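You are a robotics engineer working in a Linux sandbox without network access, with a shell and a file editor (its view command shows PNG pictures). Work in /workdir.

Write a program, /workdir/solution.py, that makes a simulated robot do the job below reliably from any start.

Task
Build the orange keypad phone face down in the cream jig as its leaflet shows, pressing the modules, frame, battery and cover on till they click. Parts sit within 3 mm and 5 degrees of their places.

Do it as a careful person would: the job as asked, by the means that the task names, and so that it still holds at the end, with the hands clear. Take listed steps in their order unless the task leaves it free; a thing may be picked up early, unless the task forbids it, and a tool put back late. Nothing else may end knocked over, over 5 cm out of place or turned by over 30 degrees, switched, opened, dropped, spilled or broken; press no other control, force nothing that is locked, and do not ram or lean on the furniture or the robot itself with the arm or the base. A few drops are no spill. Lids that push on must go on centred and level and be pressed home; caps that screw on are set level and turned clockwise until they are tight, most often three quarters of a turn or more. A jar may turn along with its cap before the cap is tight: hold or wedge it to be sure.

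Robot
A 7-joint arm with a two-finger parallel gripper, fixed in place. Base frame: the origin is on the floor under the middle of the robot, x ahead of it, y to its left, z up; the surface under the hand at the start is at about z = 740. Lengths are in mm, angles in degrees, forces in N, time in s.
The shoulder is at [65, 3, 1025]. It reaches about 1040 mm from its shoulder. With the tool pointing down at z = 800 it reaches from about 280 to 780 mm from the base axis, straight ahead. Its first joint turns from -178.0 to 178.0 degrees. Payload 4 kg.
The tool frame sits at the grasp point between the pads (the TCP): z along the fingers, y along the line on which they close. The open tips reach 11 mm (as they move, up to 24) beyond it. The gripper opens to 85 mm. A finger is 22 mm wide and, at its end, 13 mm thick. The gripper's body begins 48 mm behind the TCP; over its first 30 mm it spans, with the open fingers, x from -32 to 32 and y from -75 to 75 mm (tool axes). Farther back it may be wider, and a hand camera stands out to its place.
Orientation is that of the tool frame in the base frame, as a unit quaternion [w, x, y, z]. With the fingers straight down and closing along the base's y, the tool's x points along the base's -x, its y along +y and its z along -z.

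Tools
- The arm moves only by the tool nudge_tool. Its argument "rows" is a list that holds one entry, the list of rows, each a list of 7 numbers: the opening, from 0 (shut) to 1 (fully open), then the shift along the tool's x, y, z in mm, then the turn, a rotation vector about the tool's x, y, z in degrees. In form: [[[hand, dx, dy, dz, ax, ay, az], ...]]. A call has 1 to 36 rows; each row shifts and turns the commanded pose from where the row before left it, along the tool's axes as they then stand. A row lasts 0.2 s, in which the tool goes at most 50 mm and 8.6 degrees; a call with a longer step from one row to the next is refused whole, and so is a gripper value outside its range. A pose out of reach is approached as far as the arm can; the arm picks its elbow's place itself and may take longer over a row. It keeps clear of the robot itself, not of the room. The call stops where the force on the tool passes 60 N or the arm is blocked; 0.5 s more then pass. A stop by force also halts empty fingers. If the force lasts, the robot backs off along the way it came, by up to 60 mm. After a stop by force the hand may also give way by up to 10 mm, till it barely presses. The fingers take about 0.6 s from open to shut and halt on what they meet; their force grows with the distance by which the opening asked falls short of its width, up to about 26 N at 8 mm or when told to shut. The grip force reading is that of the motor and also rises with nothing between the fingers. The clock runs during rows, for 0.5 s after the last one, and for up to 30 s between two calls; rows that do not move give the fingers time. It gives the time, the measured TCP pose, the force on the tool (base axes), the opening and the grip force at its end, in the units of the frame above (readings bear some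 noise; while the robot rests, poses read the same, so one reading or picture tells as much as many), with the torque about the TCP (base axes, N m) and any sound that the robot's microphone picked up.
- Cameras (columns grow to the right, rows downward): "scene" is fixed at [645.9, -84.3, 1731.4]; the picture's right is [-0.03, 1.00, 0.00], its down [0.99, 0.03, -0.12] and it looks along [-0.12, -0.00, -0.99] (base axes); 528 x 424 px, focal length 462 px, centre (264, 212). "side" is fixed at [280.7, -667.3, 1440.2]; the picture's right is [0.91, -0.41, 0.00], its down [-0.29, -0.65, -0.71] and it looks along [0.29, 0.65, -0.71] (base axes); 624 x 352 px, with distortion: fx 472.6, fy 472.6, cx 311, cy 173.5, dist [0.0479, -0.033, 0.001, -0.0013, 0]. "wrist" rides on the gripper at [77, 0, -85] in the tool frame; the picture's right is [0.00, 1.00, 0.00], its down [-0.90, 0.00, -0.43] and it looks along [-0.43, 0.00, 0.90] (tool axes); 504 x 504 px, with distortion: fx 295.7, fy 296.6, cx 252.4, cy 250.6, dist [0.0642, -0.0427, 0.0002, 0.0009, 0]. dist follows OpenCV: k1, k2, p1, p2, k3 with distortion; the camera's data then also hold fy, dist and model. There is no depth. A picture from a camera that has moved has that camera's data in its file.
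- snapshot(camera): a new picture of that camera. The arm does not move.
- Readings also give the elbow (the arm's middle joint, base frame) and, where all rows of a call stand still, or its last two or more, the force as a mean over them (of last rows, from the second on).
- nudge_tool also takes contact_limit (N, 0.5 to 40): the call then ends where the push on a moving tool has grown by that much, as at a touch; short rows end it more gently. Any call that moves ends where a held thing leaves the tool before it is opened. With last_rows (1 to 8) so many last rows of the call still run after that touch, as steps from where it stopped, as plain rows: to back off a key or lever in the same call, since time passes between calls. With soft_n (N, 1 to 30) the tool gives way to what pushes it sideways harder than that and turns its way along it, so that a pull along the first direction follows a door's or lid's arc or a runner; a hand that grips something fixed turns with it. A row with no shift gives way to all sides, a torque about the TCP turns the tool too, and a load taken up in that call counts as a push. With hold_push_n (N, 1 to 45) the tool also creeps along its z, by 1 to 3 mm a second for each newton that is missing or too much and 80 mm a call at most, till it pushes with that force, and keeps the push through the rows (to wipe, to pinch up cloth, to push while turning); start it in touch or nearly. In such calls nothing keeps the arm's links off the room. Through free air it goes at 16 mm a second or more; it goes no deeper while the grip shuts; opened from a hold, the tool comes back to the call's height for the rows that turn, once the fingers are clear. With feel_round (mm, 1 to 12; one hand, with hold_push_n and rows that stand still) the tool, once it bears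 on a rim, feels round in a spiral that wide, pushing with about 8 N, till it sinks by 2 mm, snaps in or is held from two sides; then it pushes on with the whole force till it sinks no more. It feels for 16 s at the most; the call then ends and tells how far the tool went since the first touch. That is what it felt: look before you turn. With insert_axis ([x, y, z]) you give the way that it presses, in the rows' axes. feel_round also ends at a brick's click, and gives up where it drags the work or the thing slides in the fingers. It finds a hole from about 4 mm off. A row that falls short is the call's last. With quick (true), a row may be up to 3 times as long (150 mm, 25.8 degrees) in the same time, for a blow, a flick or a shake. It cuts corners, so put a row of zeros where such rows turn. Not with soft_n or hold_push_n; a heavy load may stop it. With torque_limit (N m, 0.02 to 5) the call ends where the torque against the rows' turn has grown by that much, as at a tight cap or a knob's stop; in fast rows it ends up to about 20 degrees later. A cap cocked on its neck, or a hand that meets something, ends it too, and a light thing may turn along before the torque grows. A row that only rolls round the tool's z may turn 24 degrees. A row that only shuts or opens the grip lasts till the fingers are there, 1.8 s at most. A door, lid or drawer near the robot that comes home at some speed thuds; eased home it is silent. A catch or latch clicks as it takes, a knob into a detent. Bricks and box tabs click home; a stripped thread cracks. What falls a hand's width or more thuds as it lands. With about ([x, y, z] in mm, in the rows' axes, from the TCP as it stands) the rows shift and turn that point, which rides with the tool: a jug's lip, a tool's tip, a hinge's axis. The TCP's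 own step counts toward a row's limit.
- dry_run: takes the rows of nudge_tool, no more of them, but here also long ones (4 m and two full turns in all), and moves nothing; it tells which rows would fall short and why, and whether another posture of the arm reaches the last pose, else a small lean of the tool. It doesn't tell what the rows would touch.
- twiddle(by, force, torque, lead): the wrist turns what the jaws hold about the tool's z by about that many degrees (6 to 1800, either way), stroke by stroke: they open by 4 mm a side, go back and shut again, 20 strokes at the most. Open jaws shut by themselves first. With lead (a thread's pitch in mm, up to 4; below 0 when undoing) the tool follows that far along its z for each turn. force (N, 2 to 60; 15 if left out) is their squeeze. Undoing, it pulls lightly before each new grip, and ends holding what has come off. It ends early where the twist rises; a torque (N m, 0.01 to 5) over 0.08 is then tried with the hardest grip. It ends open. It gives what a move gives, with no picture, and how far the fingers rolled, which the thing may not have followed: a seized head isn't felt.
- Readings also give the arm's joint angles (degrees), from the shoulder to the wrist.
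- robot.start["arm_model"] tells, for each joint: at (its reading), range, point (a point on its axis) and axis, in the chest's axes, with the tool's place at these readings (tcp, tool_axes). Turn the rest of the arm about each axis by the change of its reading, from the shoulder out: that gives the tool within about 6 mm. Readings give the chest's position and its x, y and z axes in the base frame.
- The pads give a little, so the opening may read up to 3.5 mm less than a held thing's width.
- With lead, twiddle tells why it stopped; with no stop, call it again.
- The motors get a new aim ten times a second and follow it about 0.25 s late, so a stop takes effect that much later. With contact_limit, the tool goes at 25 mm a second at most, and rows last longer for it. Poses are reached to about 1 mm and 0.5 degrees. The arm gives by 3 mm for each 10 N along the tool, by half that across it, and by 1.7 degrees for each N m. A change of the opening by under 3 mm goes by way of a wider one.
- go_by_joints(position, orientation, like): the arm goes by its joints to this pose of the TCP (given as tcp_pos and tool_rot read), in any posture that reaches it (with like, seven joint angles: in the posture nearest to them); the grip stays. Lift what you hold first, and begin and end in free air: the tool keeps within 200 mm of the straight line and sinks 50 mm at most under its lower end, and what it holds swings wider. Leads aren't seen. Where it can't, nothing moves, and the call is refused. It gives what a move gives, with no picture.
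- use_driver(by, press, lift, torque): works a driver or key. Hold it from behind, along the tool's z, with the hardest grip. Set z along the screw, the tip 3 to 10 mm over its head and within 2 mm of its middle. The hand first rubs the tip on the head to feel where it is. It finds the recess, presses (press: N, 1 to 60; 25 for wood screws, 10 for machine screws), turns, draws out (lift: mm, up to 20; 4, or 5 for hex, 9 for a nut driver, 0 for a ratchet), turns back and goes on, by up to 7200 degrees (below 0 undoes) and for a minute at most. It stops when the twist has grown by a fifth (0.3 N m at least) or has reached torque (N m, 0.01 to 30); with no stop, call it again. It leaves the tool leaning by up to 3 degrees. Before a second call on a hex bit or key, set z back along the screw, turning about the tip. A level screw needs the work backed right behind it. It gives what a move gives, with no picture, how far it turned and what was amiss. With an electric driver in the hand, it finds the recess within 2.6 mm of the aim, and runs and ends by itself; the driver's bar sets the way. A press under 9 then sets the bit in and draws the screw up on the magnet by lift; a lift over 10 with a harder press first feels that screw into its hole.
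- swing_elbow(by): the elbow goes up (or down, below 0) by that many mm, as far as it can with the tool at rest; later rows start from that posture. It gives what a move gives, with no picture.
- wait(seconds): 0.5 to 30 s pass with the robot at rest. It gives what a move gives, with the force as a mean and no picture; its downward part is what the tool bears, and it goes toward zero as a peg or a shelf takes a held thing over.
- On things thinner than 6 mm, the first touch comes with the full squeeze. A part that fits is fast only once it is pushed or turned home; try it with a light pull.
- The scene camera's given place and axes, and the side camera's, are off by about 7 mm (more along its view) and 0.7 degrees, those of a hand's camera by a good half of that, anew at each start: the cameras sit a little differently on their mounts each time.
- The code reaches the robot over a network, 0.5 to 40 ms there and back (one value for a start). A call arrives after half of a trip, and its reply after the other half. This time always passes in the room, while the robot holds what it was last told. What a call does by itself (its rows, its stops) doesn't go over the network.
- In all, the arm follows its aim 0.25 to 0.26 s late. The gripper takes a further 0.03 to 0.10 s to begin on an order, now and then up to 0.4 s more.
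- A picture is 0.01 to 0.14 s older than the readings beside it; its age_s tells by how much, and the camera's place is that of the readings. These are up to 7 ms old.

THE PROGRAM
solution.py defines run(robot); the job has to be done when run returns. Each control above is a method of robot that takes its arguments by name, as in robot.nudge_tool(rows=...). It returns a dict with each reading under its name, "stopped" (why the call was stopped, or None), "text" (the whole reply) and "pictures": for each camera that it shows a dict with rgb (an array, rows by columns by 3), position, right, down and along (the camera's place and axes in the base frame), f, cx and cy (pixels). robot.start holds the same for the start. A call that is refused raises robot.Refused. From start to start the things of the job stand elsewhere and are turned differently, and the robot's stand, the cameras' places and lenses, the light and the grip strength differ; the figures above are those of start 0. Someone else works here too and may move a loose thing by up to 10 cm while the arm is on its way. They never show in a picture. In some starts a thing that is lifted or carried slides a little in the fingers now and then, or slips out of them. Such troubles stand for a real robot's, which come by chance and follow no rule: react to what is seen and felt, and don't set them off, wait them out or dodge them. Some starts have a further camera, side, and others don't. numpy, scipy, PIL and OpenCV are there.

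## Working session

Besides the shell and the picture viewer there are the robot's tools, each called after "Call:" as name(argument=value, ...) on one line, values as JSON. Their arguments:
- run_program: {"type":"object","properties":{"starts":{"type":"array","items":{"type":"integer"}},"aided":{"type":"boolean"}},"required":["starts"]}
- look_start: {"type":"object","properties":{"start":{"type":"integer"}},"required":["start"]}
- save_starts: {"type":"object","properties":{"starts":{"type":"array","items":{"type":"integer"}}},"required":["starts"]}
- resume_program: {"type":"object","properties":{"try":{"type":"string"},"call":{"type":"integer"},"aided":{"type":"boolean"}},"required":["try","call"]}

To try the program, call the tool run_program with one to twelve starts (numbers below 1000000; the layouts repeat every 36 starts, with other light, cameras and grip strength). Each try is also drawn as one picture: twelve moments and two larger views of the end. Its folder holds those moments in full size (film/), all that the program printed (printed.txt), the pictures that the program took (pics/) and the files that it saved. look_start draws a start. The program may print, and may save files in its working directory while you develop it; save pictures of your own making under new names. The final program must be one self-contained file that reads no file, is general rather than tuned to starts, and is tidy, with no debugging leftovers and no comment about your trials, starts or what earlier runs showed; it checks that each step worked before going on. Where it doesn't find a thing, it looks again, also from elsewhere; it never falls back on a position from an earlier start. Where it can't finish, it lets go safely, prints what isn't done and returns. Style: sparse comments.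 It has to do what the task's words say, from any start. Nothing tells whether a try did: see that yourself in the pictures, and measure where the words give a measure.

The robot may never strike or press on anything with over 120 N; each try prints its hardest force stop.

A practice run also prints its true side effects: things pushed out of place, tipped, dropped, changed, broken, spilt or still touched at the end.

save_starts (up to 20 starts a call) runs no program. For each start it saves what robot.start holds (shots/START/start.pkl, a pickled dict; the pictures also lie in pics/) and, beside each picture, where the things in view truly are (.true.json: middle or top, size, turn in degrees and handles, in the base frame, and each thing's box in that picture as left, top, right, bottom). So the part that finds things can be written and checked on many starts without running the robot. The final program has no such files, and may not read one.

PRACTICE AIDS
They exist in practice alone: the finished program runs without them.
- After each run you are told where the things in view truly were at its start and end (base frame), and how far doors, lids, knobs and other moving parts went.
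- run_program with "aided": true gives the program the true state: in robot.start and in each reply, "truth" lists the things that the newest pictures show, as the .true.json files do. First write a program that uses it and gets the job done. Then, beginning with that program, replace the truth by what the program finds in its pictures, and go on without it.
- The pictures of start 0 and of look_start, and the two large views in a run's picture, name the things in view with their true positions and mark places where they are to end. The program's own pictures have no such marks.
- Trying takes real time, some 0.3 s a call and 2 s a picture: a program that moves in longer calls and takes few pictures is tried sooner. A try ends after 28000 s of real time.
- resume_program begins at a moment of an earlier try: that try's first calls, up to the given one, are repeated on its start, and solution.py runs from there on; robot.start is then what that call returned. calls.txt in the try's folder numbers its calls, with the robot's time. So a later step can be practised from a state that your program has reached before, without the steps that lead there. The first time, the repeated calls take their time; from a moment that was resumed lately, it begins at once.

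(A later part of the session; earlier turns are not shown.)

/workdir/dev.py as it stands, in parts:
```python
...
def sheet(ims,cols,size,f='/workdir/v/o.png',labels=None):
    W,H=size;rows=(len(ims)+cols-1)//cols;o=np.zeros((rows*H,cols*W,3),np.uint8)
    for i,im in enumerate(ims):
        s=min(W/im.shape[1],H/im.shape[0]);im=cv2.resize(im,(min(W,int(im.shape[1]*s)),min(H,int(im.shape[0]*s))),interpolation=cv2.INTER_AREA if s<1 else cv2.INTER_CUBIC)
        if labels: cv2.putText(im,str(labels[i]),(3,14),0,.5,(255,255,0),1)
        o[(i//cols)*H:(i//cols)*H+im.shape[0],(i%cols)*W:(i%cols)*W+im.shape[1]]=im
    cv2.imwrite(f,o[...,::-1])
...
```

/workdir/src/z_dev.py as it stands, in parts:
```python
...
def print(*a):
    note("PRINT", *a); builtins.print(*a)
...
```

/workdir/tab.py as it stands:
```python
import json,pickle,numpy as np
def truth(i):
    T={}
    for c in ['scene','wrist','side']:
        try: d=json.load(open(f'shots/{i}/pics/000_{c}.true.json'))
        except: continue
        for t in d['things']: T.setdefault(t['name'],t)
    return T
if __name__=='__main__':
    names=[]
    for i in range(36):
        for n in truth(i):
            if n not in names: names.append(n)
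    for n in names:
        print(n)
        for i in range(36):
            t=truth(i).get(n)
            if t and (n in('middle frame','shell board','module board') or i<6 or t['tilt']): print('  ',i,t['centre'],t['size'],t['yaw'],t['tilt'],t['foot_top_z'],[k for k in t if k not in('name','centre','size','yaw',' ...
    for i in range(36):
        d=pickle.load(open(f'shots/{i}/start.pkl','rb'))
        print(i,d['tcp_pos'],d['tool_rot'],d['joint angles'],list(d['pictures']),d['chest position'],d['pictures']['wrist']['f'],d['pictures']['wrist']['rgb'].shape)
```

Call:
run_program(starts=[26,28,7,15,29,2,4,13,19,8,6,14])

```text
start 26: the program ran to its end; ended at 958 s after 483 calls; force stops 0; side effects: none; picture: runs/021_start26/film.png
truly, at the start (base frame, mm): front housing middle [615.0, 255.0, 757.0], turned -90.0 degrees; rubber keypad middle [557.0, -99.0, 755.0], turned -88.0 degrees; display module middle [556.0, -179.0, 754.0], turned -95.0 degrees; earpiece middle [693.0, -86.0, 754.0], turned -86.0 degrees; main board middle [617.0, 164.0, 754.0], turned -93.0 degrees; round loudspeaker middle [632.0, -100.0, 755.0], turned -91.0 degrees; camera block middle [722.0, -141.0, 756.0], turned -85.0 degrees; torch lamp middle [721.0, -193.0, 756.0], turned -91.0 degrees; buzzer motor middle [743.0, -86.0, 755.0], turned -96.0 degrees; middle frame middle [532.0, 116.0, 753.0], turned -83.0 degrees; block battery middle [641.0, -180.0, 757.0], turned -87.0 degrees; battery cover middle [775.0, 165.0, 754.0], turned -90.0 degrees; module board middle [652.0, -140.0, 746.0], turned -91.0 degrees
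truly, at the end (base frame, mm): front housing middle [615.0, 255.0, 757.0], turned -90.0 degrees; rubber keypad middle [557.0, -99.0, 755.0], turned -88.0 degrees; display module middle [556.0, -179.0, 754.0], turned -95.0 degrees; main board middle [617.0, 164.0, 754.0], turned -93.0 degrees; round loudspeaker middle [632.0, -100.0, 755.0], turned -91.0 degrees; camera block middle [722.0, -141.0, 756.0], turned -85.0 degrees; torch lamp middle [721.0, -193.0, 756.0], turned -91.0 degrees; middle frame middle [668.0, 35.0, 776.0], turned -90.0 degrees; block battery middle [641.0, -180.0, 757.0], turned -87.0 degrees; battery cover middle [775.0, 165.0, 754.0], turned -90.0 degrees; module board middle [652.0, -140.0, 746.0], turned -91.0 degrees; shell board middle [695.0, 210.0, 746.0], turned -90.0 degrees
the frame is no longer where it was
the arm stopped: stopped in row 4: the held thing left the tool; the commanded pose is now the measured one
the arm stopped: stopped in row 8: the force on the tool changed by as much as was asked; the commanded pose now lies on the row's line, as far along as the tool got
the grip on the frame missed
the grip on the frame missed
the frame is no longer where it was
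STOP the frame is nowhere to be seen

start 28: the program ran to its end; ended at 182 s after 77 calls; force stops 0; side effects: none; picture: runs/021_start28/film.png
truly, at the start (base frame, mm): front housing middle [596.0, 207.0, 757.0], turned -84.0 degrees; rubber keypad middle [560.0, -171.0, 755.0], turned -83.0 degrees; display module middle [565.0, -251.0, 754.0], turned -90.0 degrees; earpiece middle [694.0, -148.0, 754.0], turned -81.0 degrees; main board middle [606.0, 118.0, 754.0], turned -86.0 degrees; round loudspeaker middle [635.0, -166.0, 755.0], turned -86.0 degrees; camera block middle [727.0, -201.0, 756.0], turned -80.0 degrees; torch lamp middle [730.0, -253.0, 756.0], turned -86.0 degrees; buzzer motor middle [743.0, -145.0, 755.0], turned -91.0 degrees; middle frame middle [813.0, -47.0, 747.0], turned -170.0 degrees; block battery middle [650.0, -246.0, 757.0], turned -82.0 degrees; battery cover middle [765.0, 134.0, 754.0], turned -84.0 degrees; port bung middle [571.0, 389.0, 757.0], turned -87.0 degrees; push button middle [605.0, 355.0, 757.0], turned -90.0 degrees; fittings board middle [605.0, 415.0, 746.0], turned -90.0 degrees; circuit board middle [605.0, 457.0, 758.0], turned -88.0 degrees
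truly, at the end (base frame, mm): front housing middle [596.0, 207.0, 757.0], turned -84.0 degrees; rubber keypad middle [560.0, -171.0, 755.0], turned -83.0 degrees; display module middle [565.0, -251.0, 754.0], turned -90.0 degrees; earpiece middle [694.0, -148.0, 754.0], turned -81.0 degrees; main board middle [606.0, 118.0, 754.0], turned -86.0 degrees; round loudspeaker middle [635.0, -166.0, 755.0], turned -86.0 degrees; camera block middle [727.0, -201.0, 756.0], turned -80.0 degrees; torch lamp middle [730.0, -253.0, 756.0], turned -86.0 degrees; buzzer motor middle [743.0, -145.0, 755.0], turned -91.0 degrees; middle frame middle [754.0, 223.0, 756.0], turned -84.0 degrees; block battery middle [650.0, -246.0, 757.0], turned -82.0 degrees; battery cover middle [765.0, 134.0, 754.0], turned -84.0 degrees; shell board middle [681.0, 171.0, 746.0], turned -84.0 degrees; module board middle [657.0, -205.0, 746.0], turned -86.0 degrees; keypad phone leaflet middle [995.0, 0.0, 873.0], turned -85.0 degrees; power bank sleeve middle [785.0, 345.0, 781.0], turned -87.0 degrees

start 7: the program ran to its end; ended at 190 s after 84 calls; force stops 0; side effects: none; picture: runs/021_start7/film.png
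truly, at the start (base frame, mm): front housing middle [603.0, 194.0, 757.0], turned -85.0 degrees; rubber keypad middle [586.0, -160.0, 755.0], turned -87.0 degrees; display module middle [585.0, -240.0, 754.0], turned -94.0 degrees; earpiece middle [721.0, -145.0, 754.0], turned -85.0 degrees; main board middle [610.0, 105.0, 754.0], turned -87.0 degrees; round loudspeaker middle [661.0, -160.0, 755.0], turned -90.0 degrees; camera block middle [751.0, -201.0, 756.0], turned -84.0 degrees; torch lamp middle [750.0, -253.0, 756.0], turned -90.0 degrees; buzzer motor middle [771.0, -146.0, 755.0], turned -95.0 degrees; middle frame middle [776.0, 252.0, 754.0], turned -80.0 degrees; block battery middle [670.0, -240.0, 757.0], turned -86.0 degrees; battery cover middle [770.0, 117.0, 754.0], turned -85.0 degrees; shell board middle [687.0, 156.0, 746.0], turned -85.0 degrees; module board middle [681.0, -200.0, 746.0], turned -90.0 degrees; port bung middle [571.0, 389.0, 757.0], turned -87.0 degrees
truly, at the end (base frame, mm): front housing middle [603.0, 194.0, 757.0], turned -85.0 degrees; rubber keypad middle [586.0, -160.0, 755.0], turned -87.0 degrees; display module middle [585.0, -240.0, 754.0], turned -94.0 degrees; earpiece middle [721.0, -145.0, 754.0], turned -85.0 degrees; main board middle [610.0, 105.0, 754.0], turned -87.0 degrees; round loudspeaker middle [661.0, -160.0, 755.0], turned -90.0 degrees; camera block middle [751.0, -201.0, 756.0], turned -84.0 degrees; torch lamp middle [750.0, -253.0, 756.0], turned -90.0 degrees; buzzer motor middle [771.0, -146.0, 755.0], turned -95.0 degrees; middle frame middle [761.0, 206.0, 756.0], turned -85.0 degrees; block battery middle [670.0, -240.0, 757.0], turned -86.0 degrees; battery cover middle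 [770.0, 117.0, 754.0], turned -85.0 degrees; shell board middle [687.0, 156.0, 746.0], turned -85.0 degrees; module board middle [681.0, -200.0, 746.0], turned -90.0 degrees; keypad phone leaflet middle [1005.0, -7.0, 873.0], turned -100.0 degrees; power bank sleeve middle [785.0, 345.0, 781.0], turned -87.0 degrees

start 15: the program ran to its end; ended at 217 s after 92 calls; force stops 0; side effects: none; picture: runs/021_start15/film.png
truly, at the start (base frame, mm): front housing middle [576.0, 240.0, 757.0], turned -92.0 degrees; rubber keypad middle [595.0, -124.0, 755.0], turned -79.0 degrees; display module middle [606.0, -203.0, 754.0], turned -86.0 degrees; earpiece middle [726.0, -90.0, 754.0], turned -77.0 degrees; main board middle [572.0, 150.0, 754.0], turned -94.0 degrees; round loudspeaker middle [669.0, -114.0, 755.0], turned -82.0 degrees; camera block middle [764.0, -141.0, 756.0], turned -76.0 degrees; torch lamp middle [771.0, -192.0, 756.0], turned -82.0 degrees; buzzer motor middle [776.0, -83.0, 755.0], turned -87.0 degrees; middle frame middle [732.0, 284.0, 753.0], turned 91.0 degrees; block battery middle [690.0, -191.0, 757.0], turned -78.0 degrees; battery cover middle [732.0, 143.0, 754.0], turned -92.0 degrees; shell board middle [654.0, 192.0, 746.0], turned -92.0 degrees; push button middle [555.0, 405.0, 757.0], turned -90.0 degrees; port bung middle [521.0, 439.0, 757.0], turned -87.0 degrees; charge display middle [589.0, 443.0, 757.0], turned -94.0 degrees
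truly, at the end (base frame, mm): front housing middle [576.0, 240.0, 757.0], turned -92.0 degrees; rubber keypad middle [595.0, -124.0, 755.0], turned -79.0 degrees; display module middle [606.0, -203.0, 754.0], turned -86.0 degrees; earpiece middle [726.0, -90.0, 754.0], turned -77.0 degrees; main board middle [572.0, 150.0, 754.0], turned -94.0 degrees; round loudspeaker middle [669.0, -114.0, 755.0], turned -82.0 degrees; camera block middle [764.0, -141.0, 756.0], turned -76.0 degrees; torch lamp middle [771.0, -192.0, 756.0], turned -82.0 degrees; buzzer motor middle [776.0, -83.0, 755.0], turned -87.0 degrees; middle frame middle [734.0, 235.0, 756.0], turned -93.0 degrees; block battery middle [690.0, -191.0, 757.0], turned -78.0 degrees; battery cover middle [732.0, 143.0, 754.0], turned -92.0 degrees; shell board middle [654.0, 192.0, 746.0], turned -92.0 degrees; module board middle [694.0, -150.0, 746.0], turned -82.0 degrees; keypad phone leaflet middle [967.0, -8.0, 873.0], turned -89.0 degrees; power bank sleeve middle [735.0, 395.0, 781.0], turned -87.0 degrees

start 29: the program ran to its end; ended at 229 s after 107 calls; force stops 0; side effects: none; picture: runs/021_start29/film.png
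truly, at the start (base frame, mm): front housing middle [551.0, 304.0, 757.0], turned -86.0 degrees; rubber keypad middle [571.0, -30.0, 755.0], turned -90.0 degrees; display module middle [566.0, -110.0, 754.0], turned -97.0 degrees; earpiece middle [706.0, -22.0, 754.0], turned -88.0 degrees; main board middle [557.0, 214.0, 754.0], turned -88.0 degrees; round loudspeaker middle [646.0, -34.0, 755.0], turned -93.0 degrees; camera block middle [733.0, -79.0, 756.0], turned -87.0 degrees; torch lamp middle [730.0, -131.0, 756.0], turned -93.0 degrees; buzzer motor middle [756.0, -25.0, 755.0], turned -98.0 degrees; middle frame middle [705.0, 343.0, 756.0], turned -98.0 degrees; block battery middle [651.0, -114.0, 757.0], turned -89.0 degrees; battery cover middle [716.0, 225.0, 754.0], turned -86.0 degrees; module board middle [663.0, -75.0, 746.0], turned -93.0 degrees; shell board middle [633.0, 264.0, 746.0], turned -86.0 degrees
truly, at the end (base frame, mm): front housing middle [551.0, 304.0, 757.0], turned -86.0 degrees; rubber keypad middle [571.0, -30.0, 755.0], turned -90.0 degrees; display module middle [566.0, -110.0, 754.0], turned -97.0 degrees; earpiece middle [706.0, -22.0, 754.0], turned -88.0 degrees; main board middle [557.0, 214.0, 754.0], turned -88.0 degrees; round loudspeaker middle [646.0, -34.0, 755.0], turned -93.0 degrees; camera block middle [733.0, -79.0, 756.0], turned -87.0 degrees; torch lamp middle [730.0, -131.0, 756.0], turned -93.0 degrees; buzzer motor middle [756.0, -25.0, 755.0], turned -98.0 degrees; middle frame middle [708.0, 315.0, 756.0], turned -86.0 degrees; block battery middle [651.0, -114.0, 757.0], turned -89.0 degrees; battery cover middle [716.0, 225.0, 754.0], turned -86.0 degrees; module board middle [663.0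, -75.0, 746.0], turned -93.0 degrees; shell board middle [634.0, 264.0, 746.0], turned -86.0 degrees; keypad phone leaflet middle [947.0, 16.0, 873.0], turned -86.0 degrees; power bank sleeve middle [735.0, 445.0, 781.0], turned -87.0 degrees

start 2: the program ran to its end; ended at 180 s after 75 calls; force stops 0; side effects: none; picture: runs/021_start2/film.png
truly, at the start (base frame, mm): front housing middle [591.0, 239.0, 757.0], turned -91.0 degrees; rubber keypad middle [611.0, -90.0, 755.0], turned -81.0 degrees; display module middle [619.0, -170.0, 754.0], turned -88.0 degrees; earpiece middle [744.0, -62.0, 754.0], turned -79.0 degrees; main board middle [588.0, 149.0, 754.0], turned -93.0 degrees; round loudspeaker middle [686.0, -83.0, 755.0], turned -84.0 degrees; camera block middle [779.0, -113.0, 756.0], turned -78.0 degrees; torch lamp middle [784.0, -165.0, 756.0], turned -84.0 degrees; buzzer motor middle [794.0, -57.0, 755.0], turned -89.0 degrees; middle frame middle [759.0, 267.0, 757.0], turned -1.0 degrees; block battery middle [704.0, -161.0, 757.0], turned -80.0 degrees; battery cover middle [748.0, 145.0, 754.0], turned -91.0 degrees; module board middle [710.0, -120.0, 746.0], turned -84.0 degrees
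truly, at the end (base frame, mm): front housing middle [590.0, 239.0, 757.0], turned -91.0 degrees; rubber keypad middle [611.0, -90.0, 755.0], turned -81.0 degrees; display module middle [619.0, -170.0, 754.0], turned -88.0 degrees; earpiece middle [744.0, -62.0, 754.0], turned -79.0 degrees; main board middle [588.0, 149.0, 754.0], turned -93.0 degrees; round loudspeaker middle [686.0, -83.0, 755.0], turned -84.0 degrees; camera block middle [779.0, -113.0, 756.0], turned -78.0 degrees; torch lamp middle [784.0, -165.0, 756.0], turned -84.0 degrees; buzzer motor middle [794.0, -57.0, 755.0], turned -89.0 degrees; middle frame middle [752.0, 235.0, 755.0], turned -91.0 degrees; block battery middle [704.0, -161.0, 757.0], turned -80.0 degrees; battery cover middle [748.0, 145.0, 754.0], turned -91.0 degrees; shell board middle [669.0, 192.0, 746.0], turned -91.0 degrees; module board middle [710.0, -120.0, 746.0], turned -84.0 degrees; keypad phone leaflet middle [992.0, 115.0, 873.0], turned -84.0 degrees; power bank sleeve middle [785.0, 395.0, 781.0], turned -87.0 degrees

start 4: the program ran to its end; ended at 279 s after 131 calls; force stops 0; side effects: none; picture: runs/021_start4/film.png
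truly, at the start (base frame, mm): front housing middle [496.0, 74.0, 757.0], turned -92.0 degrees; rubber keypad middle [470.0, -242.0, 755.0], turned -88.0 degrees; display module middle [468.0, -322.0, 754.0], turned -95.0 degrees; earpiece middle [606.0, -231.0, 754.0], turned -86.0 degrees; main board middle [493.0, -16.0, 754.0], turned -94.0 degrees; round loudspeaker middle [545.0, -244.0, 755.0], turned -91.0 degrees; camera block middle [634.0, -287.0, 756.0], turned -85.0 degrees; torch lamp middle [633.0, -338.0, 756.0], turned -91.0 degrees; buzzer motor middle [656.0, -232.0, 755.0], turned -96.0 degrees; middle frame middle [692.0, 61.0, 759.0], turned 50.0 degrees; block battery middle [553.0, -325.0, 757.0], turned -87.0 degrees; battery cover middle [653.0, -22.0, 754.0], turned -92.0 degrees; module board middle [564.0, -285.0, 746.0], turned -91.0 degrees; shell board middle [575.0, 26.0, 746.0], turned -92.0 degrees
truly, at the end (base frame, mm): front housing middle [496.0, 74.0, 757.0], turned -92.0 degrees; rubber keypad middle [470.0, -242.0, 755.0], turned -88.0 degrees; display module middle [468.0, -322.0, 754.0], turned -95.0 degrees; earpiece middle [606.0, -231.0, 754.0], turned -86.0 degrees; main board middle [493.0, -16.0, 754.0], turned -94.0 degrees; round loudspeaker middle [545.0, -244.0, 755.0], turned -91.0 degrees; camera block middle [634.0, -287.0, 756.0], turned -85.0 degrees; torch lamp middle [633.0, -338.0, 756.0], turned -91.0 degrees; buzzer motor middle [656.0, -232.0, 755.0], turned -96.0 degrees; middle frame middle [692.0, 61.0, 759.0], turned 50.0 degrees; block battery middle [553.0, -325.0, 757.0], turned -87.0 degrees; battery cover middle [653.0, -22.0, 754.0], turned -92.0 degrees; module board middle [564.0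, -285.0, 746.0], turned -91.0 degrees; shell board middle [575.0, 26.0, 746.0], turned -92.0 degrees
STOP the frame is nowhere to be seen

start 13: the program ran to its end; ended at 186 s after 78 calls; force stops 0; side effects: none; picture: runs/021_start13/film.png
truly, at the start (base frame, mm): front housing middle [571.0, 243.0, 757.0], turned -92.0 degrees; rubber keypad middle [551.0, -105.0, 755.0], turned -75.0 degrees; display module middle [568.0, -183.0, 754.0], turned -82.0 degrees; earpiece middle [680.0, -61.0, 754.0], turned -73.0 degrees; main board middle [567.0, 153.0, 754.0], turned -94.0 degrees; round loudspeaker middle [624.0, -89.0, 755.0], turned -78.0 degrees; camera block middle [721.0, -109.0, 756.0], turned -72.0 degrees; torch lamp middle [732.0, -160.0, 756.0], turned -78.0 degrees; buzzer motor middle [728.0, -51.0, 755.0], turned -83.0 degrees; middle frame middle [765.0, 225.0, 757.0], turned 76.0 degrees; block battery middle [651.0, -165.0, 757.0], turned -74.0 degrees; battery cover middle [727.0, 148.0, 754.0], turned -92.0 degrees; module board middle [652.0, -124.0, 746.0], turned -78.0 degrees; shell board middle [649.0, 195.0, 746.0], turned -92.0 degrees
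truly, at the end (base frame, mm): front housing middle [571.0, 243.0, 757.0], turned -92.0 degrees; rubber keypad middle [551.0, -105.0, 755.0], turned -75.0 degrees; display module middle [568.0, -183.0, 754.0], turned -82.0 degrees; earpiece middle [680.0, -61.0, 754.0], turned -73.0 degrees; main board middle [567.0, 153.0, 754.0], turned -94.0 degrees; round loudspeaker middle [624.0, -89.0, 755.0], turned -78.0 degrees; camera block middle [721.0, -109.0, 756.0], turned -72.0 degrees; torch lamp middle [732.0, -160.0, 756.0], turned -78.0 degrees; buzzer motor middle [728.0, -51.0, 755.0], turned -83.0 degrees; middle frame middle [728.0, 237.0, 756.0], turned -92.0 degrees; block battery middle [651.0, -165.0, 757.0], turned -74.0 degrees; battery cover middle [727.0, 147.0, 754.0], turned -92.0 degrees; shell board middle [649.0, 195.0, 746.0], turned -92.0 degrees; module board middle [652.0, -124.0, 746.0], turned -78.0 degrees; keypad phone leaflet middle [1002.0, 48.0, 873.0], turned -94.0 degrees; power bank sleeve middle [735.0, 395.0, 781.0], turned -87.0 degrees

start 19: the program ran to its end; ended at 226 s after 102 calls; force stops 0; side effects: none; picture: runs/021_start19/film.png
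truly, at the start (base frame, mm): front housing middle [580.0, 234.0, 757.0], turned -102.0 degrees; rubber keypad middle [593.0, -159.0, 755.0], turned -85.0 degrees; display module middle [595.0, -239.0, 754.0], turned -92.0 degrees; earpiece middle [728.0, -140.0, 754.0], turned -83.0 degrees; main board middle [562.0, 146.0, 754.0], turned -104.0 degrees; round loudspeaker middle [668.0, -157.0, 755.0], turned -88.0 degrees; camera block middle [759.0, -195.0, 756.0], turned -82.0 degrees; torch lamp middle [761.0, -247.0, 756.0], turned -88.0 degrees; buzzer motor middle [778.0, -139.0, 755.0], turned -93.0 degrees; middle frame middle [773.0, 213.0, 759.0], turned -175.0 degrees; block battery middle [680.0, -237.0, 757.0], turned -84.0 degrees; battery cover middle [719.0, 113.0, 754.0], turned -102.0 degrees; shell board middle [650.0, 173.0, 746.0], turned -102.0 degrees; push button middle [555.0, 355.0, 757.0], turned -90.0 degrees; port bung middle [521.0, 389.0, 757.0], turned -87.0 degrees; charge display middle [589.0, 393.0, 757.0], turned -94.0 degrees
truly, at the end (base frame, mm): front housing middle [580.0, 234.0, 757.0], turned -102.0 degrees; rubber keypad middle [593.0, -159.0, 755.0], turned -85.0 degrees; display module middle [595.0, -239.0, 754.0], turned -92.0 degrees; earpiece middle [728.0, -140.0, 754.0], turned -83.0 degrees; main board middle [562.0, 146.0, 754.0], turned -104.0 degrees; round loudspeaker middle [668.0, -157.0, 755.0], turned -88.0 degrees; camera block middle [759.0, -195.0, 756.0], turned -82.0 degrees; torch lamp middle [761.0, -247.0, 756.0], turned -88.0 degrees; buzzer motor middle [778.0, -139.0, 755.0], turned -93.0 degrees; middle frame middle [735.0, 203.0, 756.0], turned -102.0 degrees; block battery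 middle [680.0, -237.0, 757.0], turned -84.0 degrees; battery cover middle [719.0, 113.0, 754.0], turned -102.0 degrees; shell board middle [650.0, 173.0, 746.0], turned -102.0 degrees; module board middle [689.0, -196.0, 746.0], turned -88.0 degrees; keypad phone leaflet middle [987.0, -70.0, 873.0], turned -86.0 degrees; push button middle [555.0, 355.0, 757.0], turned -90.0 degrees
the grip on the frame missed

start 8: the program ran to its end; ended at 192 s after 79 calls; force stops 0; side effects: none; picture: runs/021_start8/film.png
truly, at the start (base frame, mm): front housing middle [582.0, 256.0, 757.0], turned -99.0 degrees; rubber keypad middle [595.0, -87.0, 755.0], turned -98.0 degrees; display module middle [580.0, -165.0, 754.0], turned -105.0 degrees; earpiece middle [731.0, -97.0, 754.0], turned -96.0 degrees; main board middle [568.0, 167.0, 754.0], turned -101.0 degrees; round loudspeaker middle [669.0, -101.0, 755.0], turned -101.0 degrees; camera block middle [750.0, -157.0, 756.0], turned -95.0 degrees; torch lamp middle [740.0, -208.0, 756.0], turned -101.0 degrees; buzzer motor middle [780.0, -107.0, 755.0], turned -106.0 degrees; middle frame middle [524.0, 117.0, 755.0], turned 104.0 degrees; block battery middle [664.0, -181.0, 757.0], turned -97.0 degrees; battery cover middle [726.0, 142.0, 754.0], turned -99.0 degrees; push button middle [555.0, 405.0, 757.0], turned -90.0 degrees; port bung middle [521.0, 439.0, 757.0], turned -87.0 degrees; shell board middle [654.0, 199.0, 746.0], turned -99.0 degrees; charge display middle [589.0, 443.0, 757.0], turned -94.0 degrees
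truly, at the end (base frame, mm): front housing middle [582.0, 256.0, 757.0], turned -99.0 degrees; rubber keypad middle [595.0, -87.0, 755.0], turned -98.0 degrees; display module middle [580.0, -165.0, 754.0], turned -105.0 degrees; earpiece middle [731.0, -97.0, 754.0], turned -96.0 degrees; main board middle [568.0, 167.0, 754.0], turned -101.0 degrees; round loudspeaker middle [669.0, -101.0, 755.0], turned -101.0 degrees; camera block middle [750.0, -157.0, 756.0], turned -95.0 degrees; torch lamp middle [740.0, -208.0, 756.0], turned -101.0 degrees; buzzer motor middle [780.0, -107.0, 755.0], turned -106.0 degrees; middle frame middle [738.0, 234.0, 756.0], turned -98.0 degrees; block battery middle [664.0, -181.0, 757.0], turned -97.0 degrees; battery cover middle [726.0, 142.0, 754.0], turned -99.0 degrees; shell board middle [654.0, 199.0, 746.0], turned -99.0 degrees; module board middle [681.0, -144.0, 746.0], turned -101.0 degrees; keypad phone leaflet middle [1000.0, 12.0, 873.0], turned -89.0 degrees; power bank sleeve middle [735.0, 395.0, 781.0], turned -87.0 degrees

start 6: the program ran to its end; ended at 182 s after 79 calls; force stops 0; side effects: none; picture: runs/021_start6/film.png
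truly, at the start (base frame, mm): front housing middle [497.0, 233.0, 757.0], turned -90.0 degrees; rubber keypad middle [413.0, -155.0, 755.0], turned -88.0 degrees; display module middle [412.0, -235.0, 754.0], turned -95.0 degrees; earpiece middle [548.0, -142.0, 754.0], turned -86.0 degrees; main board middle [498.0, 143.0, 754.0], turned -92.0 degrees; round loudspeaker middle [488.0, -156.0, 755.0], turned -91.0 degrees; camera block middle [578.0, -197.0, 756.0], turned -85.0 degrees; torch lamp middle [577.0, -249.0, 756.0], turned -91.0 degrees; buzzer motor middle [598.0, -142.0, 755.0], turned -96.0 degrees; middle frame middle [421.0, 13.0, 754.0], turned 55.0 degrees; block battery middle [497.0, -236.0, 757.0], turned -87.0 degrees; battery cover middle [658.0, 144.0, 754.0], turned -90.0 degrees; module board middle [508.0, -196.0, 746.0], turned -91.0 degrees
truly, at the end (base frame, mm): front housing middle [497.0, 233.0, 757.0], turned -90.0 degrees; rubber keypad middle [413.0, -155.0, 755.0], turned -88.0 degrees; display module middle [412.0, -235.0, 754.0], turned -95.0 degrees; earpiece middle [548.0, -142.0, 754.0], turned -86.0 degrees; main board middle [498.0, 143.0, 754.0], turned -92.0 degrees; round loudspeaker middle [488.0, -156.0, 755.0], turned -91.0 degrees; camera block middle [578.0, -197.0, 756.0], turned -85.0 degrees; torch lamp middle [577.0, -249.0, 756.0], turned -91.0 degrees; buzzer motor middle [598.0, -142.0, 755.0], turned -96.0 degrees; middle frame middle [656.0, 234.0, 756.0], turned -90.0 degrees; block battery middle [497.0, -236.0, 757.0], turned -87.0 degrees; battery cover middle [658.0, 144.0, 754.0], turned -90.0 degrees; module board middle [508.0, -196.0, 746.0], turned -91.0 degrees; shell board middle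 [578.0, 189.0, 746.0], turned -90.0 degrees; keypad phone leaflet middle [868.0, 3.0, 873.0], turned -84.0 degrees; power bank sleeve middle [635.0, 345.0, 781.0], turned -87.0 degrees

start 14: the program ran to its end; ended at 181 s after 76 calls; force stops 0; side effects: none; picture: runs/021_start14/film.png
truly, at the start (base frame, mm): front housing middle [537.0, 120.0, 757.0], turned -91.0 degrees; rubber keypad middle [496.0, -277.0, 755.0], turned -88.0 degrees; display module middle [495.0, -357.0, 754.0], turned -95.0 degrees; earpiece middle [631.0, -264.0, 754.0], turned -86.0 degrees; main board middle [535.0, 30.0, 754.0], turned -93.0 degrees; round loudspeaker middle [571.0, -278.0, 755.0], turned -91.0 degrees; camera block middle [660.0, -319.0, 756.0], turned -85.0 degrees; torch lamp middle [660.0, -371.0, 756.0], turned -91.0 degrees; buzzer motor middle [681.0, -264.0, 755.0], turned -96.0 degrees; middle frame middle [469.0, -104.0, 753.0], turned -159.0 degrees; block battery middle [580.0, -358.0, 757.0], turned -87.0 degrees; battery cover middle [695.0, 26.0, 754.0], turned -91.0 degrees; push button middle [505.0, 255.0, 757.0], turned -90.0 degrees; shell board middle [616.0, 73.0, 746.0], turned -91.0 degrees; charge display middle [539.0, 293.0, 757.0], turned -94.0 degrees; port bung middle [471.0, 289.0, 757.0], turned -87.0 degrees
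truly, at the end (base frame, mm): front housing middle [537.0, 120.0, 757.0], turned -91.0 degrees; rubber keypad middle [496.0, -277.0, 755.0], turned -88.0 degrees; display module middle [495.0, -357.0, 754.0], turned -95.0 degrees; earpiece middle [631.0, -264.0, 754.0], turned -86.0 degrees; main board middle [535.0, 30.0, 754.0], turned -93.0 degrees; round loudspeaker middle [571.0, -278.0, 755.0], turned -91.0 degrees; camera block middle [660.0, -319.0, 756.0], turned -85.0 degrees; torch lamp middle [660.0, -371.0, 756.0], turned -91.0 degrees; buzzer motor middle [681.0, -264.0, 755.0], turned -96.0 degrees; middle frame middle [695.0, 116.0, 756.0], turned -91.0 degrees; block battery middle [580.0, -358.0, 757.0], turned -87.0 degrees; battery cover middle [695.0, 26.0, 754.0], turned -91.0 degrees; shell board middle [616.0, 73.0, 746.0], turned -91.0 degrees; module board middle [590.0, -318.0, 746.0], turned -91.0 degrees; keypad phone leaflet middle [940.0, -126.0, 873.0], turned -81.0 degrees; power bank sleeve middle [685.0, 245.0, 781.0], turned -87.0 degrees
```

```bash
cd /workdir; grep -h sleeve -A0 shots/*/pics/*.true.json | head -2; python - <<'E'
from tab import *
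for i in range(36):
    for k,v in truth(i).items():
        if 'sleeve' in k: print(i,v['centre'],v['size']);break
E
echo ---26; sed -n '/nest/,$p' runs/021_start26/log.txt | grep -v "sight\|stereo\|under\|  !" | cut -c1-150 | head -48; echo ---4;  sed -n '/cand frame/,$p' runs/021_start4/log.txt | grep -v stock | cut -c1-150 | head -14; echo ---19; sed -n '/nest/,$p' runs/021_start19/log.txt | grep -v "sight\|stereo\|under" | cut -c1-150 | head -12
```

```text
---26
  31 p010 nest ['(775.28 255.63 752.00 | 0.0 0.0 -89.82)', '(778.38 252.01 752.00 | 0.0 0.0 -91.02)', '(775.29 255.78 752.00 | 0.0 0.0 -89.82)']
  37 p012   measured frame (532.39 117.10 746.26 | 3.9 10.6 -83.27) 0.75 0.7
  37 p012   grip (0, 0, 0, 6.0, 56, 8, False) 7.0
  40 p013   before (0.30 0.02 -0.00 | 0.0 -0.0 -0.13) 0.74
  44 p013   shut 55.7 [-0.09  0.01  0.01] [-0.56  0.31 -0.04]
  49 p013   down (1.58 -0.29 1.45 | -0.1 0.4 -0.38) 55.7
  60 p015   measured frame (774.44 254.30 752.00 | 0.0 0.0 -90.15) 0.75 0.68
  66 p017   measured jig (665.07 34.82 740.00 | 0.0 0.0 -89.96) 0.89 0.89
  66 p017   roll (90, 0, -63, 11.7, 2, 48, False) 0.0
  69 p018   before (-0.15 1.63 0.00 | 0.0 0.0 0.15) 0.9
  74 p018   shut 2.4 [-0.11  0.13  0.02] [-0.18 -0.11 -0.17]
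  80 p018   down (-0.61 1.23 -0.88 | 0.1 -0.0 -0.12) 2.4
  85 p018   roll (90, 0, -55.2, 14.5, 17.5, 48, False) 0.0
  89 p019   before (0.93 -0.02 -0.00 | 0.0 0.0 0.04) 0.26
  89 p019 PRINT the frame is no longer where it was
  91 p019 PRINT the arm stopped: stopped in row 4: the held thing left the tool; the commanded pose is now the measured one
  99 p021   measured frame (676.62 -12.59 766.39 | -4.0 15.4 -93.01) 0.43 0.46
 105 p023   cand frame [(np.float64(0.37), '(663.42 -13.50 736.23 | 10.0 -2.4 88.83)'), (np.float64(0.06), '(621.37 -182.23 746.13 | 3.4 -1.1 91.42)')
 111 p025   measured frame (664.13 -14.25 748.48 | -0.5 16.0 -92.36) 0.88 0.38
 111 p025   grip (0, 0, 0, 6.0, 56, 8, False) 6.7
 114 p026   before (-0.26 -0.22 0.00 | 0.0 -0.0 0.10) 0.79
 115 p026 PRINT the arm stopped: stopped in row 8: the force on the tool changed by as much as was asked; the commanded pose now lies on the row's lin
 123 p028   measured frame (664.16 -14.17 748.36 | -0.6 15.9 -92.37) 0.85 0.42
 123 p028   grip (-90, 0, -55.2, 6.0, 17.5, 0, False) 7.0
 126 p029   before (-0.59 0.14 -0.00 | 0.0 0.0 0.09) 0.88
 141 p029   shut 8.5 [-0.1  -0.07  0.07] [ 0.18 -0.24  0.05]
 144 p029 PRINT the grip on the frame missed
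 152 p031   measured frame (668.84 -16.94 747.97 | -0.5 15.1 -92.67) 0.83 0.43
 152 p031   grip (90, 0, -55.2, 6.0, 17.5, 0, False) 7.0
 155 p032   before (-0.16 0.24 -0.00 | 0.0 -0.0 0.04) 0.81
 160 p032   shut 8.8 [-0.04 -0.03  0.06] [-0.18 -0.3  -0.11]
 163 p032 PRINT the grip on the frame missed
 171 p034   measured frame (676.12 -21.64 744.23 | 2.2 8.2 87.76) 0.39 0.35
 177 p036   cand frame [(np.float64(0.42), '(673.17 -16.02 742.08 | 11.5 -16.9 89.80)'), (np.float64(0.1), '(618.22 -185.89 739.86 | 7.4 4.1 91.53)')]
 183 p038   measured frame (673.09 -20.32 741.70 | -0.6 -8.2 -92.34) 0.49 0.49
 189 p040   measured frame (550.13 -182.40 721.36 | 4.1 5.9 -94.92) 0.35 0.41
 195 p042   measured frame (631.91 163.69 752.00 | 0.0 0.0 -92.46) 0.43 0.4
 213 p048   cand frame [(np.float64(0.36), '(671.61 -20.90 738.01 | 8.6 -14.9 92.70)'), (np.float64(0.22), '(699.54 -38.87 762.50 | -10.2 -5.9 -84.59)
 219 p050   measured frame (673.20 -19.01 747.44 | -0.5 13.4 -92.50) 0.79 0.47
 219 p050   grip (0, 0, -20, 6.0, 56, 4, False) 7.0
 222 p051   before (-0.09 -0.23 0.00 | 0.0 0.0 0.12) 0.76
 233 p051   shut 56.2 [ 0.04 -0.13  0.35] [-0.38 -0.18 -0.32]
 239 p051   down (-0.35 -0.04 1.43 | 0.1 0.3 0.18) 56.2
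 250 p053   measured frame (774.65 256.03 752.00 | 0.0 0.0 -89.62) 0.65 0.67
 256 p055   cand frame [(np.float64(0.49), '(776.70 259.27 746.63 | 3.6 -9.3 89.01)'), (np.float64(0.26), '(749.62 255.31 754.44 | -9.7 -6.1 87.10)')]
 262 p057   measured frame (774.45 255.98 752.00 | 0.0 0.0 -89.73) 0.65 0.69
 268 p059   measured frame (759.14 253.88 755.69 | 0.6 -5.6 90.57) 0.52 0.58
 286 p065   cand frame [(np.float64(0.52), '(774.98 255.63 751.06 | -3.6 4.4 90.70)'), (np.float64(0.05), '(609.68 160.73 744.75 | 12.5 -6.4 92.23)')]
---4
  31 p010   cand frame [(np.float64(0.22), '(465.77 -291.70 765.53 | 9.5 6.0 -3.62)'), (np.float64(0.14), '(486.49 -11.42 746.30 | 7.4 -18.6 82.97)')]
  31 p010 nest ['(657.21 67.83 752.00 | 0.0 0.0 -92.23)', '(656.27 69.24 752.00 | 0.0 0.0 -91.91)', '(656.52 68.19 752.00 | 0.0 0.0 -92.07)']
  34 p011   sight frame [(0.2, '(471.14 -288.64 766.87 | -7.2 -0.5 1.56)'), (0.14, '(471.05 -324.93 768.92 | 0.9 -1.6 178.88)')]
  37 p012   sight frame [(0.22, '(475.44 -270.59 767.89 | -0.2 -6.3 178.45)'), (0.2, '(476.34 -303.90 771.46 | -11.4 -1.0 4.74)')]
  37 p012   stereo frame (462.41 -293.54 746.08 | -1.5 -8.7 -0.58) 0.28
  37 p012   under (467.38 -288.84 753.85 | -2.8 -4.3 0.04) 0.29
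  37 p012   measured frame (465.40 -289.01 752.00 | 0.0 0.0 -2.26) 0.26 0.57
  43 p014   cand frame [(np.float64(0.24), '(464.35 -295.70 751.76 | 5.1 8.7 -3.25)'), (np.float64(0.1), '(369.64 -147.64 735.20 | 20.4 -11.9 -10.90)'
  46 p015   sight frame [(0.21, '(465.65 -295.36 752.78 | 1.5 1.6 -2.11)'), (0.14, '(484.04 -329.62 757.76 | 6.1 -2.0 -89.18)')]
  49 p016   sight frame [(0.23, '(466.61 -269.74 749.58 | 6.2 -5.1 -178.39)'), (0.23, '(467.43 -304.04 753.40 | -3.6 -2.5 0.58)')]
  49 p016   stereo frame (466.97 -269.95 750.37 | 5.7 -3.7 -178.59) 0.22
  49 p016   under (466.76 -269.13 750.21 | 6.2 -9.0 -178.64) 0.26
  49 p016   measured frame (466.76 -268.07 752.00 | 0.0 0.0 179.61) 0.21 0.46
  52 p017   sight frame [(0.11, '(302.91 -116.09 735.02 | -23.6 5.2 -110.24)'), (0.07, '(285.17 -109.34 738.89 | 2.2 0.3 64.19)')]
---19
  31 p010 nest ['(737.37 204.08 752.00 | 0.0 0.0 -100.77)', '(736.76 203.19 752.00 | 0.0 0.0 -101.37)', '(737.38 202.41 752.00 | 0.0 0.0 -101.61)']
  37 p012   measured frame (772.83 213.36 752.00 | 0.0 0.0 -175.20) 0.88 0.7
  37 p012   grip (90, 0, -55.2, 6.0, 17.5, 8, False) 10.9
  40 p013   before (-0.37 -0.01 0.00 | 0.0 0.0 0.11) 0.91
  52 p013   shut 20.1 [ 0.03 -0.17  0.06] [-0.36  0.98  0.06]
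  55 p013 PRINT the grip on the frame missed
  63 p015   measured frame (773.12 213.47 752.00 | 0.0 0.0 -175.45) 0.9 0.7
  63 p015   grip (0, 24.2, -10, 6.0, 7.5, -4, False) 11.4
  66 p016   before (-0.11 -0.09 0.00 | 0.0 0.0 -0.11) 0.91
  71 p016   shut 7.4 [-0.08 -0.27  0.01] [ 0.3  -0.19 -0.1 ]
  77 p016   down (0.22 0.35 -0.28 | 0.3 -0.0 -0.00) 7.4
  88 p018   measured frame (735.38 203.23 749.53 | 2.4 -0.2 -101.47) 0.91 0.76
```

```bash
cd /workdir; python - <<'E'
from dev import *
ims=[pickle.load(open(f'runs/{r}/{n:03d}.pkl','rb'))['pictures']['wrist']['rgb'] for r,n in (('021_start26',18),('021_start26',19),('021_start26',20),('021_start26',52),('021_start4',3),('021_start4',4))]
sheet(ims,3,(420,420))
E
sed -n '/ 80 p018/,/ 99 p021/p' runs/021_start26/log.txt | cut -c1-260 | head -9
```

```text
  80 p018   down (-0.61 1.23 -0.88 | 0.1 -0.0 -0.12) 2.4
  85 p018   roll (90, 0, -55.2, 14.5, 17.5, 48, False) 0.0
  86 p018     ! ['out of reach, approached as far as the arm can: row 13 (row 13: joint 6 at its end (1 is at the shoulder); short by 2.0 mm and 3.0 degrees)'] None [627.2  54.1 836.4] 28.7
  89 p019   before (0.93 -0.02 -0.00 | 0.0 0.0 0.04) 0.26
  89 p019 PRINT the frame is no longer where it was
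  91 p019     ! ['stopped in row 4: the held thing left the tool; the commanded pose is now the measured one'] stopped in row 4: the held thing left the tool; the commanded pose is now the measured one [633.1  61.8 824.4] 30.2
  91 p019 PRINT the arm stopped: stopped in row 4: the held thing left the tool; the commanded pose is now the measured one
  93 p019     ! ['out of reach, approached as far as the arm can: row 1 (row 1: joint 6 at its end (1 is at the shoulder); short by 6.0 mm and 0.0 degrees)'] None [633.1  63.4 827. ] 30.2
  96 p020   sight frame [(0.17, '(675.97 -9.21 771.18 | -4.9 -8.6 91.95)'), (0.14, '(645.11 -68.32 760.31 | 11.9 19.2 84.90)')]
```

View /workdir/v/o.png

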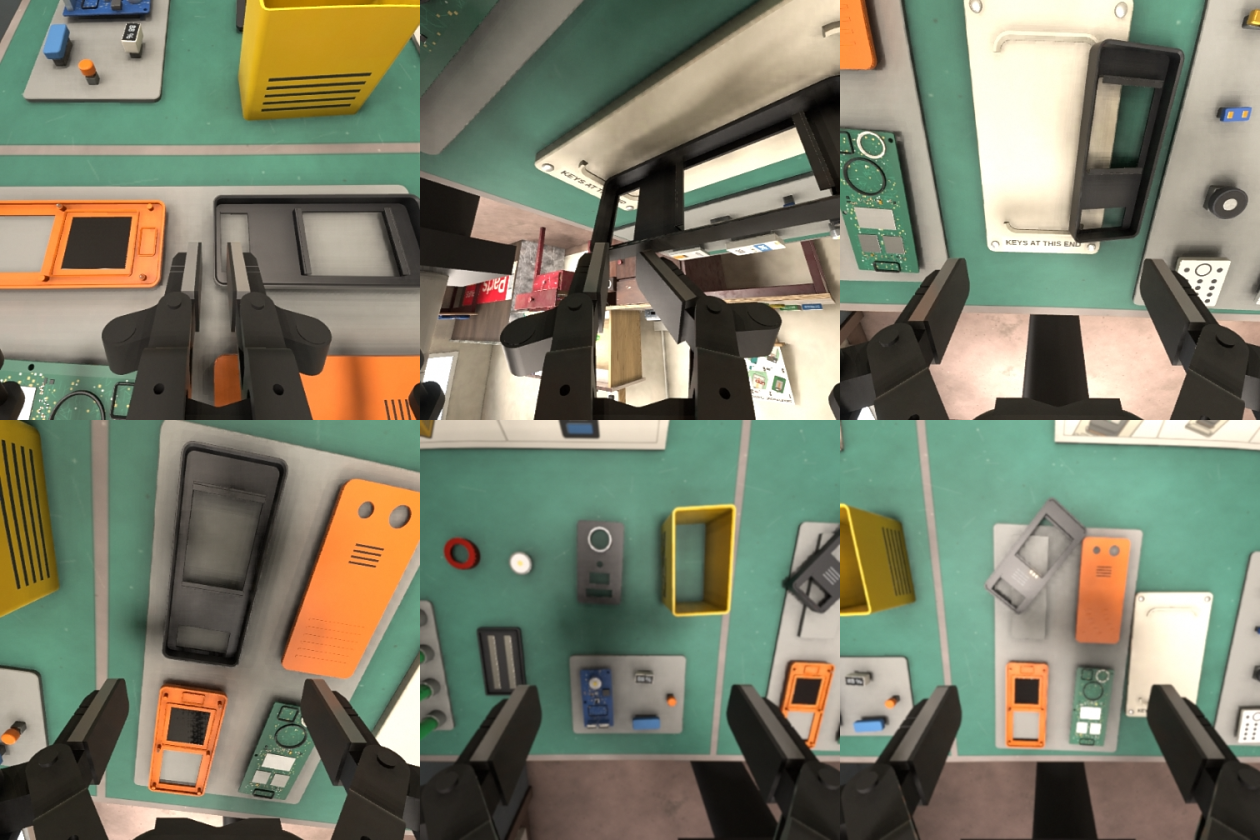

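```bash
cd /workdir; ls; wc -l src/*; cat mk.py; cat ed.py
```

```text
P1.pkl
ba.py
base.py
data
det.py
dev.py
ed.py
frames.pk
geo.py
kin.py
mk.py
off.py
orth.py
ov.py
p
pics
runs
shots
show.py
solution.py
src
st.py
start0
t.py
t1.py
t2.pk
t2.py
t3.py
t4.py
t5.py
tab.py
tune.py
under.pk
v
x1.py
x2.py
x3.py
x4.py
   54 src/a_head.py
  132 src/b_shapes.py
  149 src/c_view.py
  164 src/c_w_search.py
  154 src/d_arm.py
   64 src/e_parts.py
  213 src/f_job.py
  300 src/g_build.py
   19 src/z_dev.py
 1249 total
import glob,sys
final='final' in sys.argv
s=''.join(open(f).read() for f in sorted(glob.glob('/workdir/src/[a-y]_*.py')))
if final: s=''.join(l for l in s.splitlines(True) if not l.rstrip().endswith('#D'))
else: s+=open('/workdir/src/z_dev.py').read()
for f in sys.argv[1:]:
    if f!='final': s+='\n\n'+open(f).read()
open('/workdir/solution.py','w').write(s);compile(s,'s','exec');print(len(s.splitlines()),'lines')
class Ed:
    def __init__(s,f): s.f='/workdir/src/'+f;s.s=open(s.f).read()
    def r(s,a,b):
        assert s.s.count(a)==1,(s.s.count(a),a)
        s.s=s.s.replace(a,b);return s
    def cut(s,a,b,new):
        i=s.s.index(a);j=s.s.index(b,i) if b else len(s.s);s.s=s.s[:i]+new+s.s[j:];return s
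    def w(s): open(s.f,'w').write(s.s)
```

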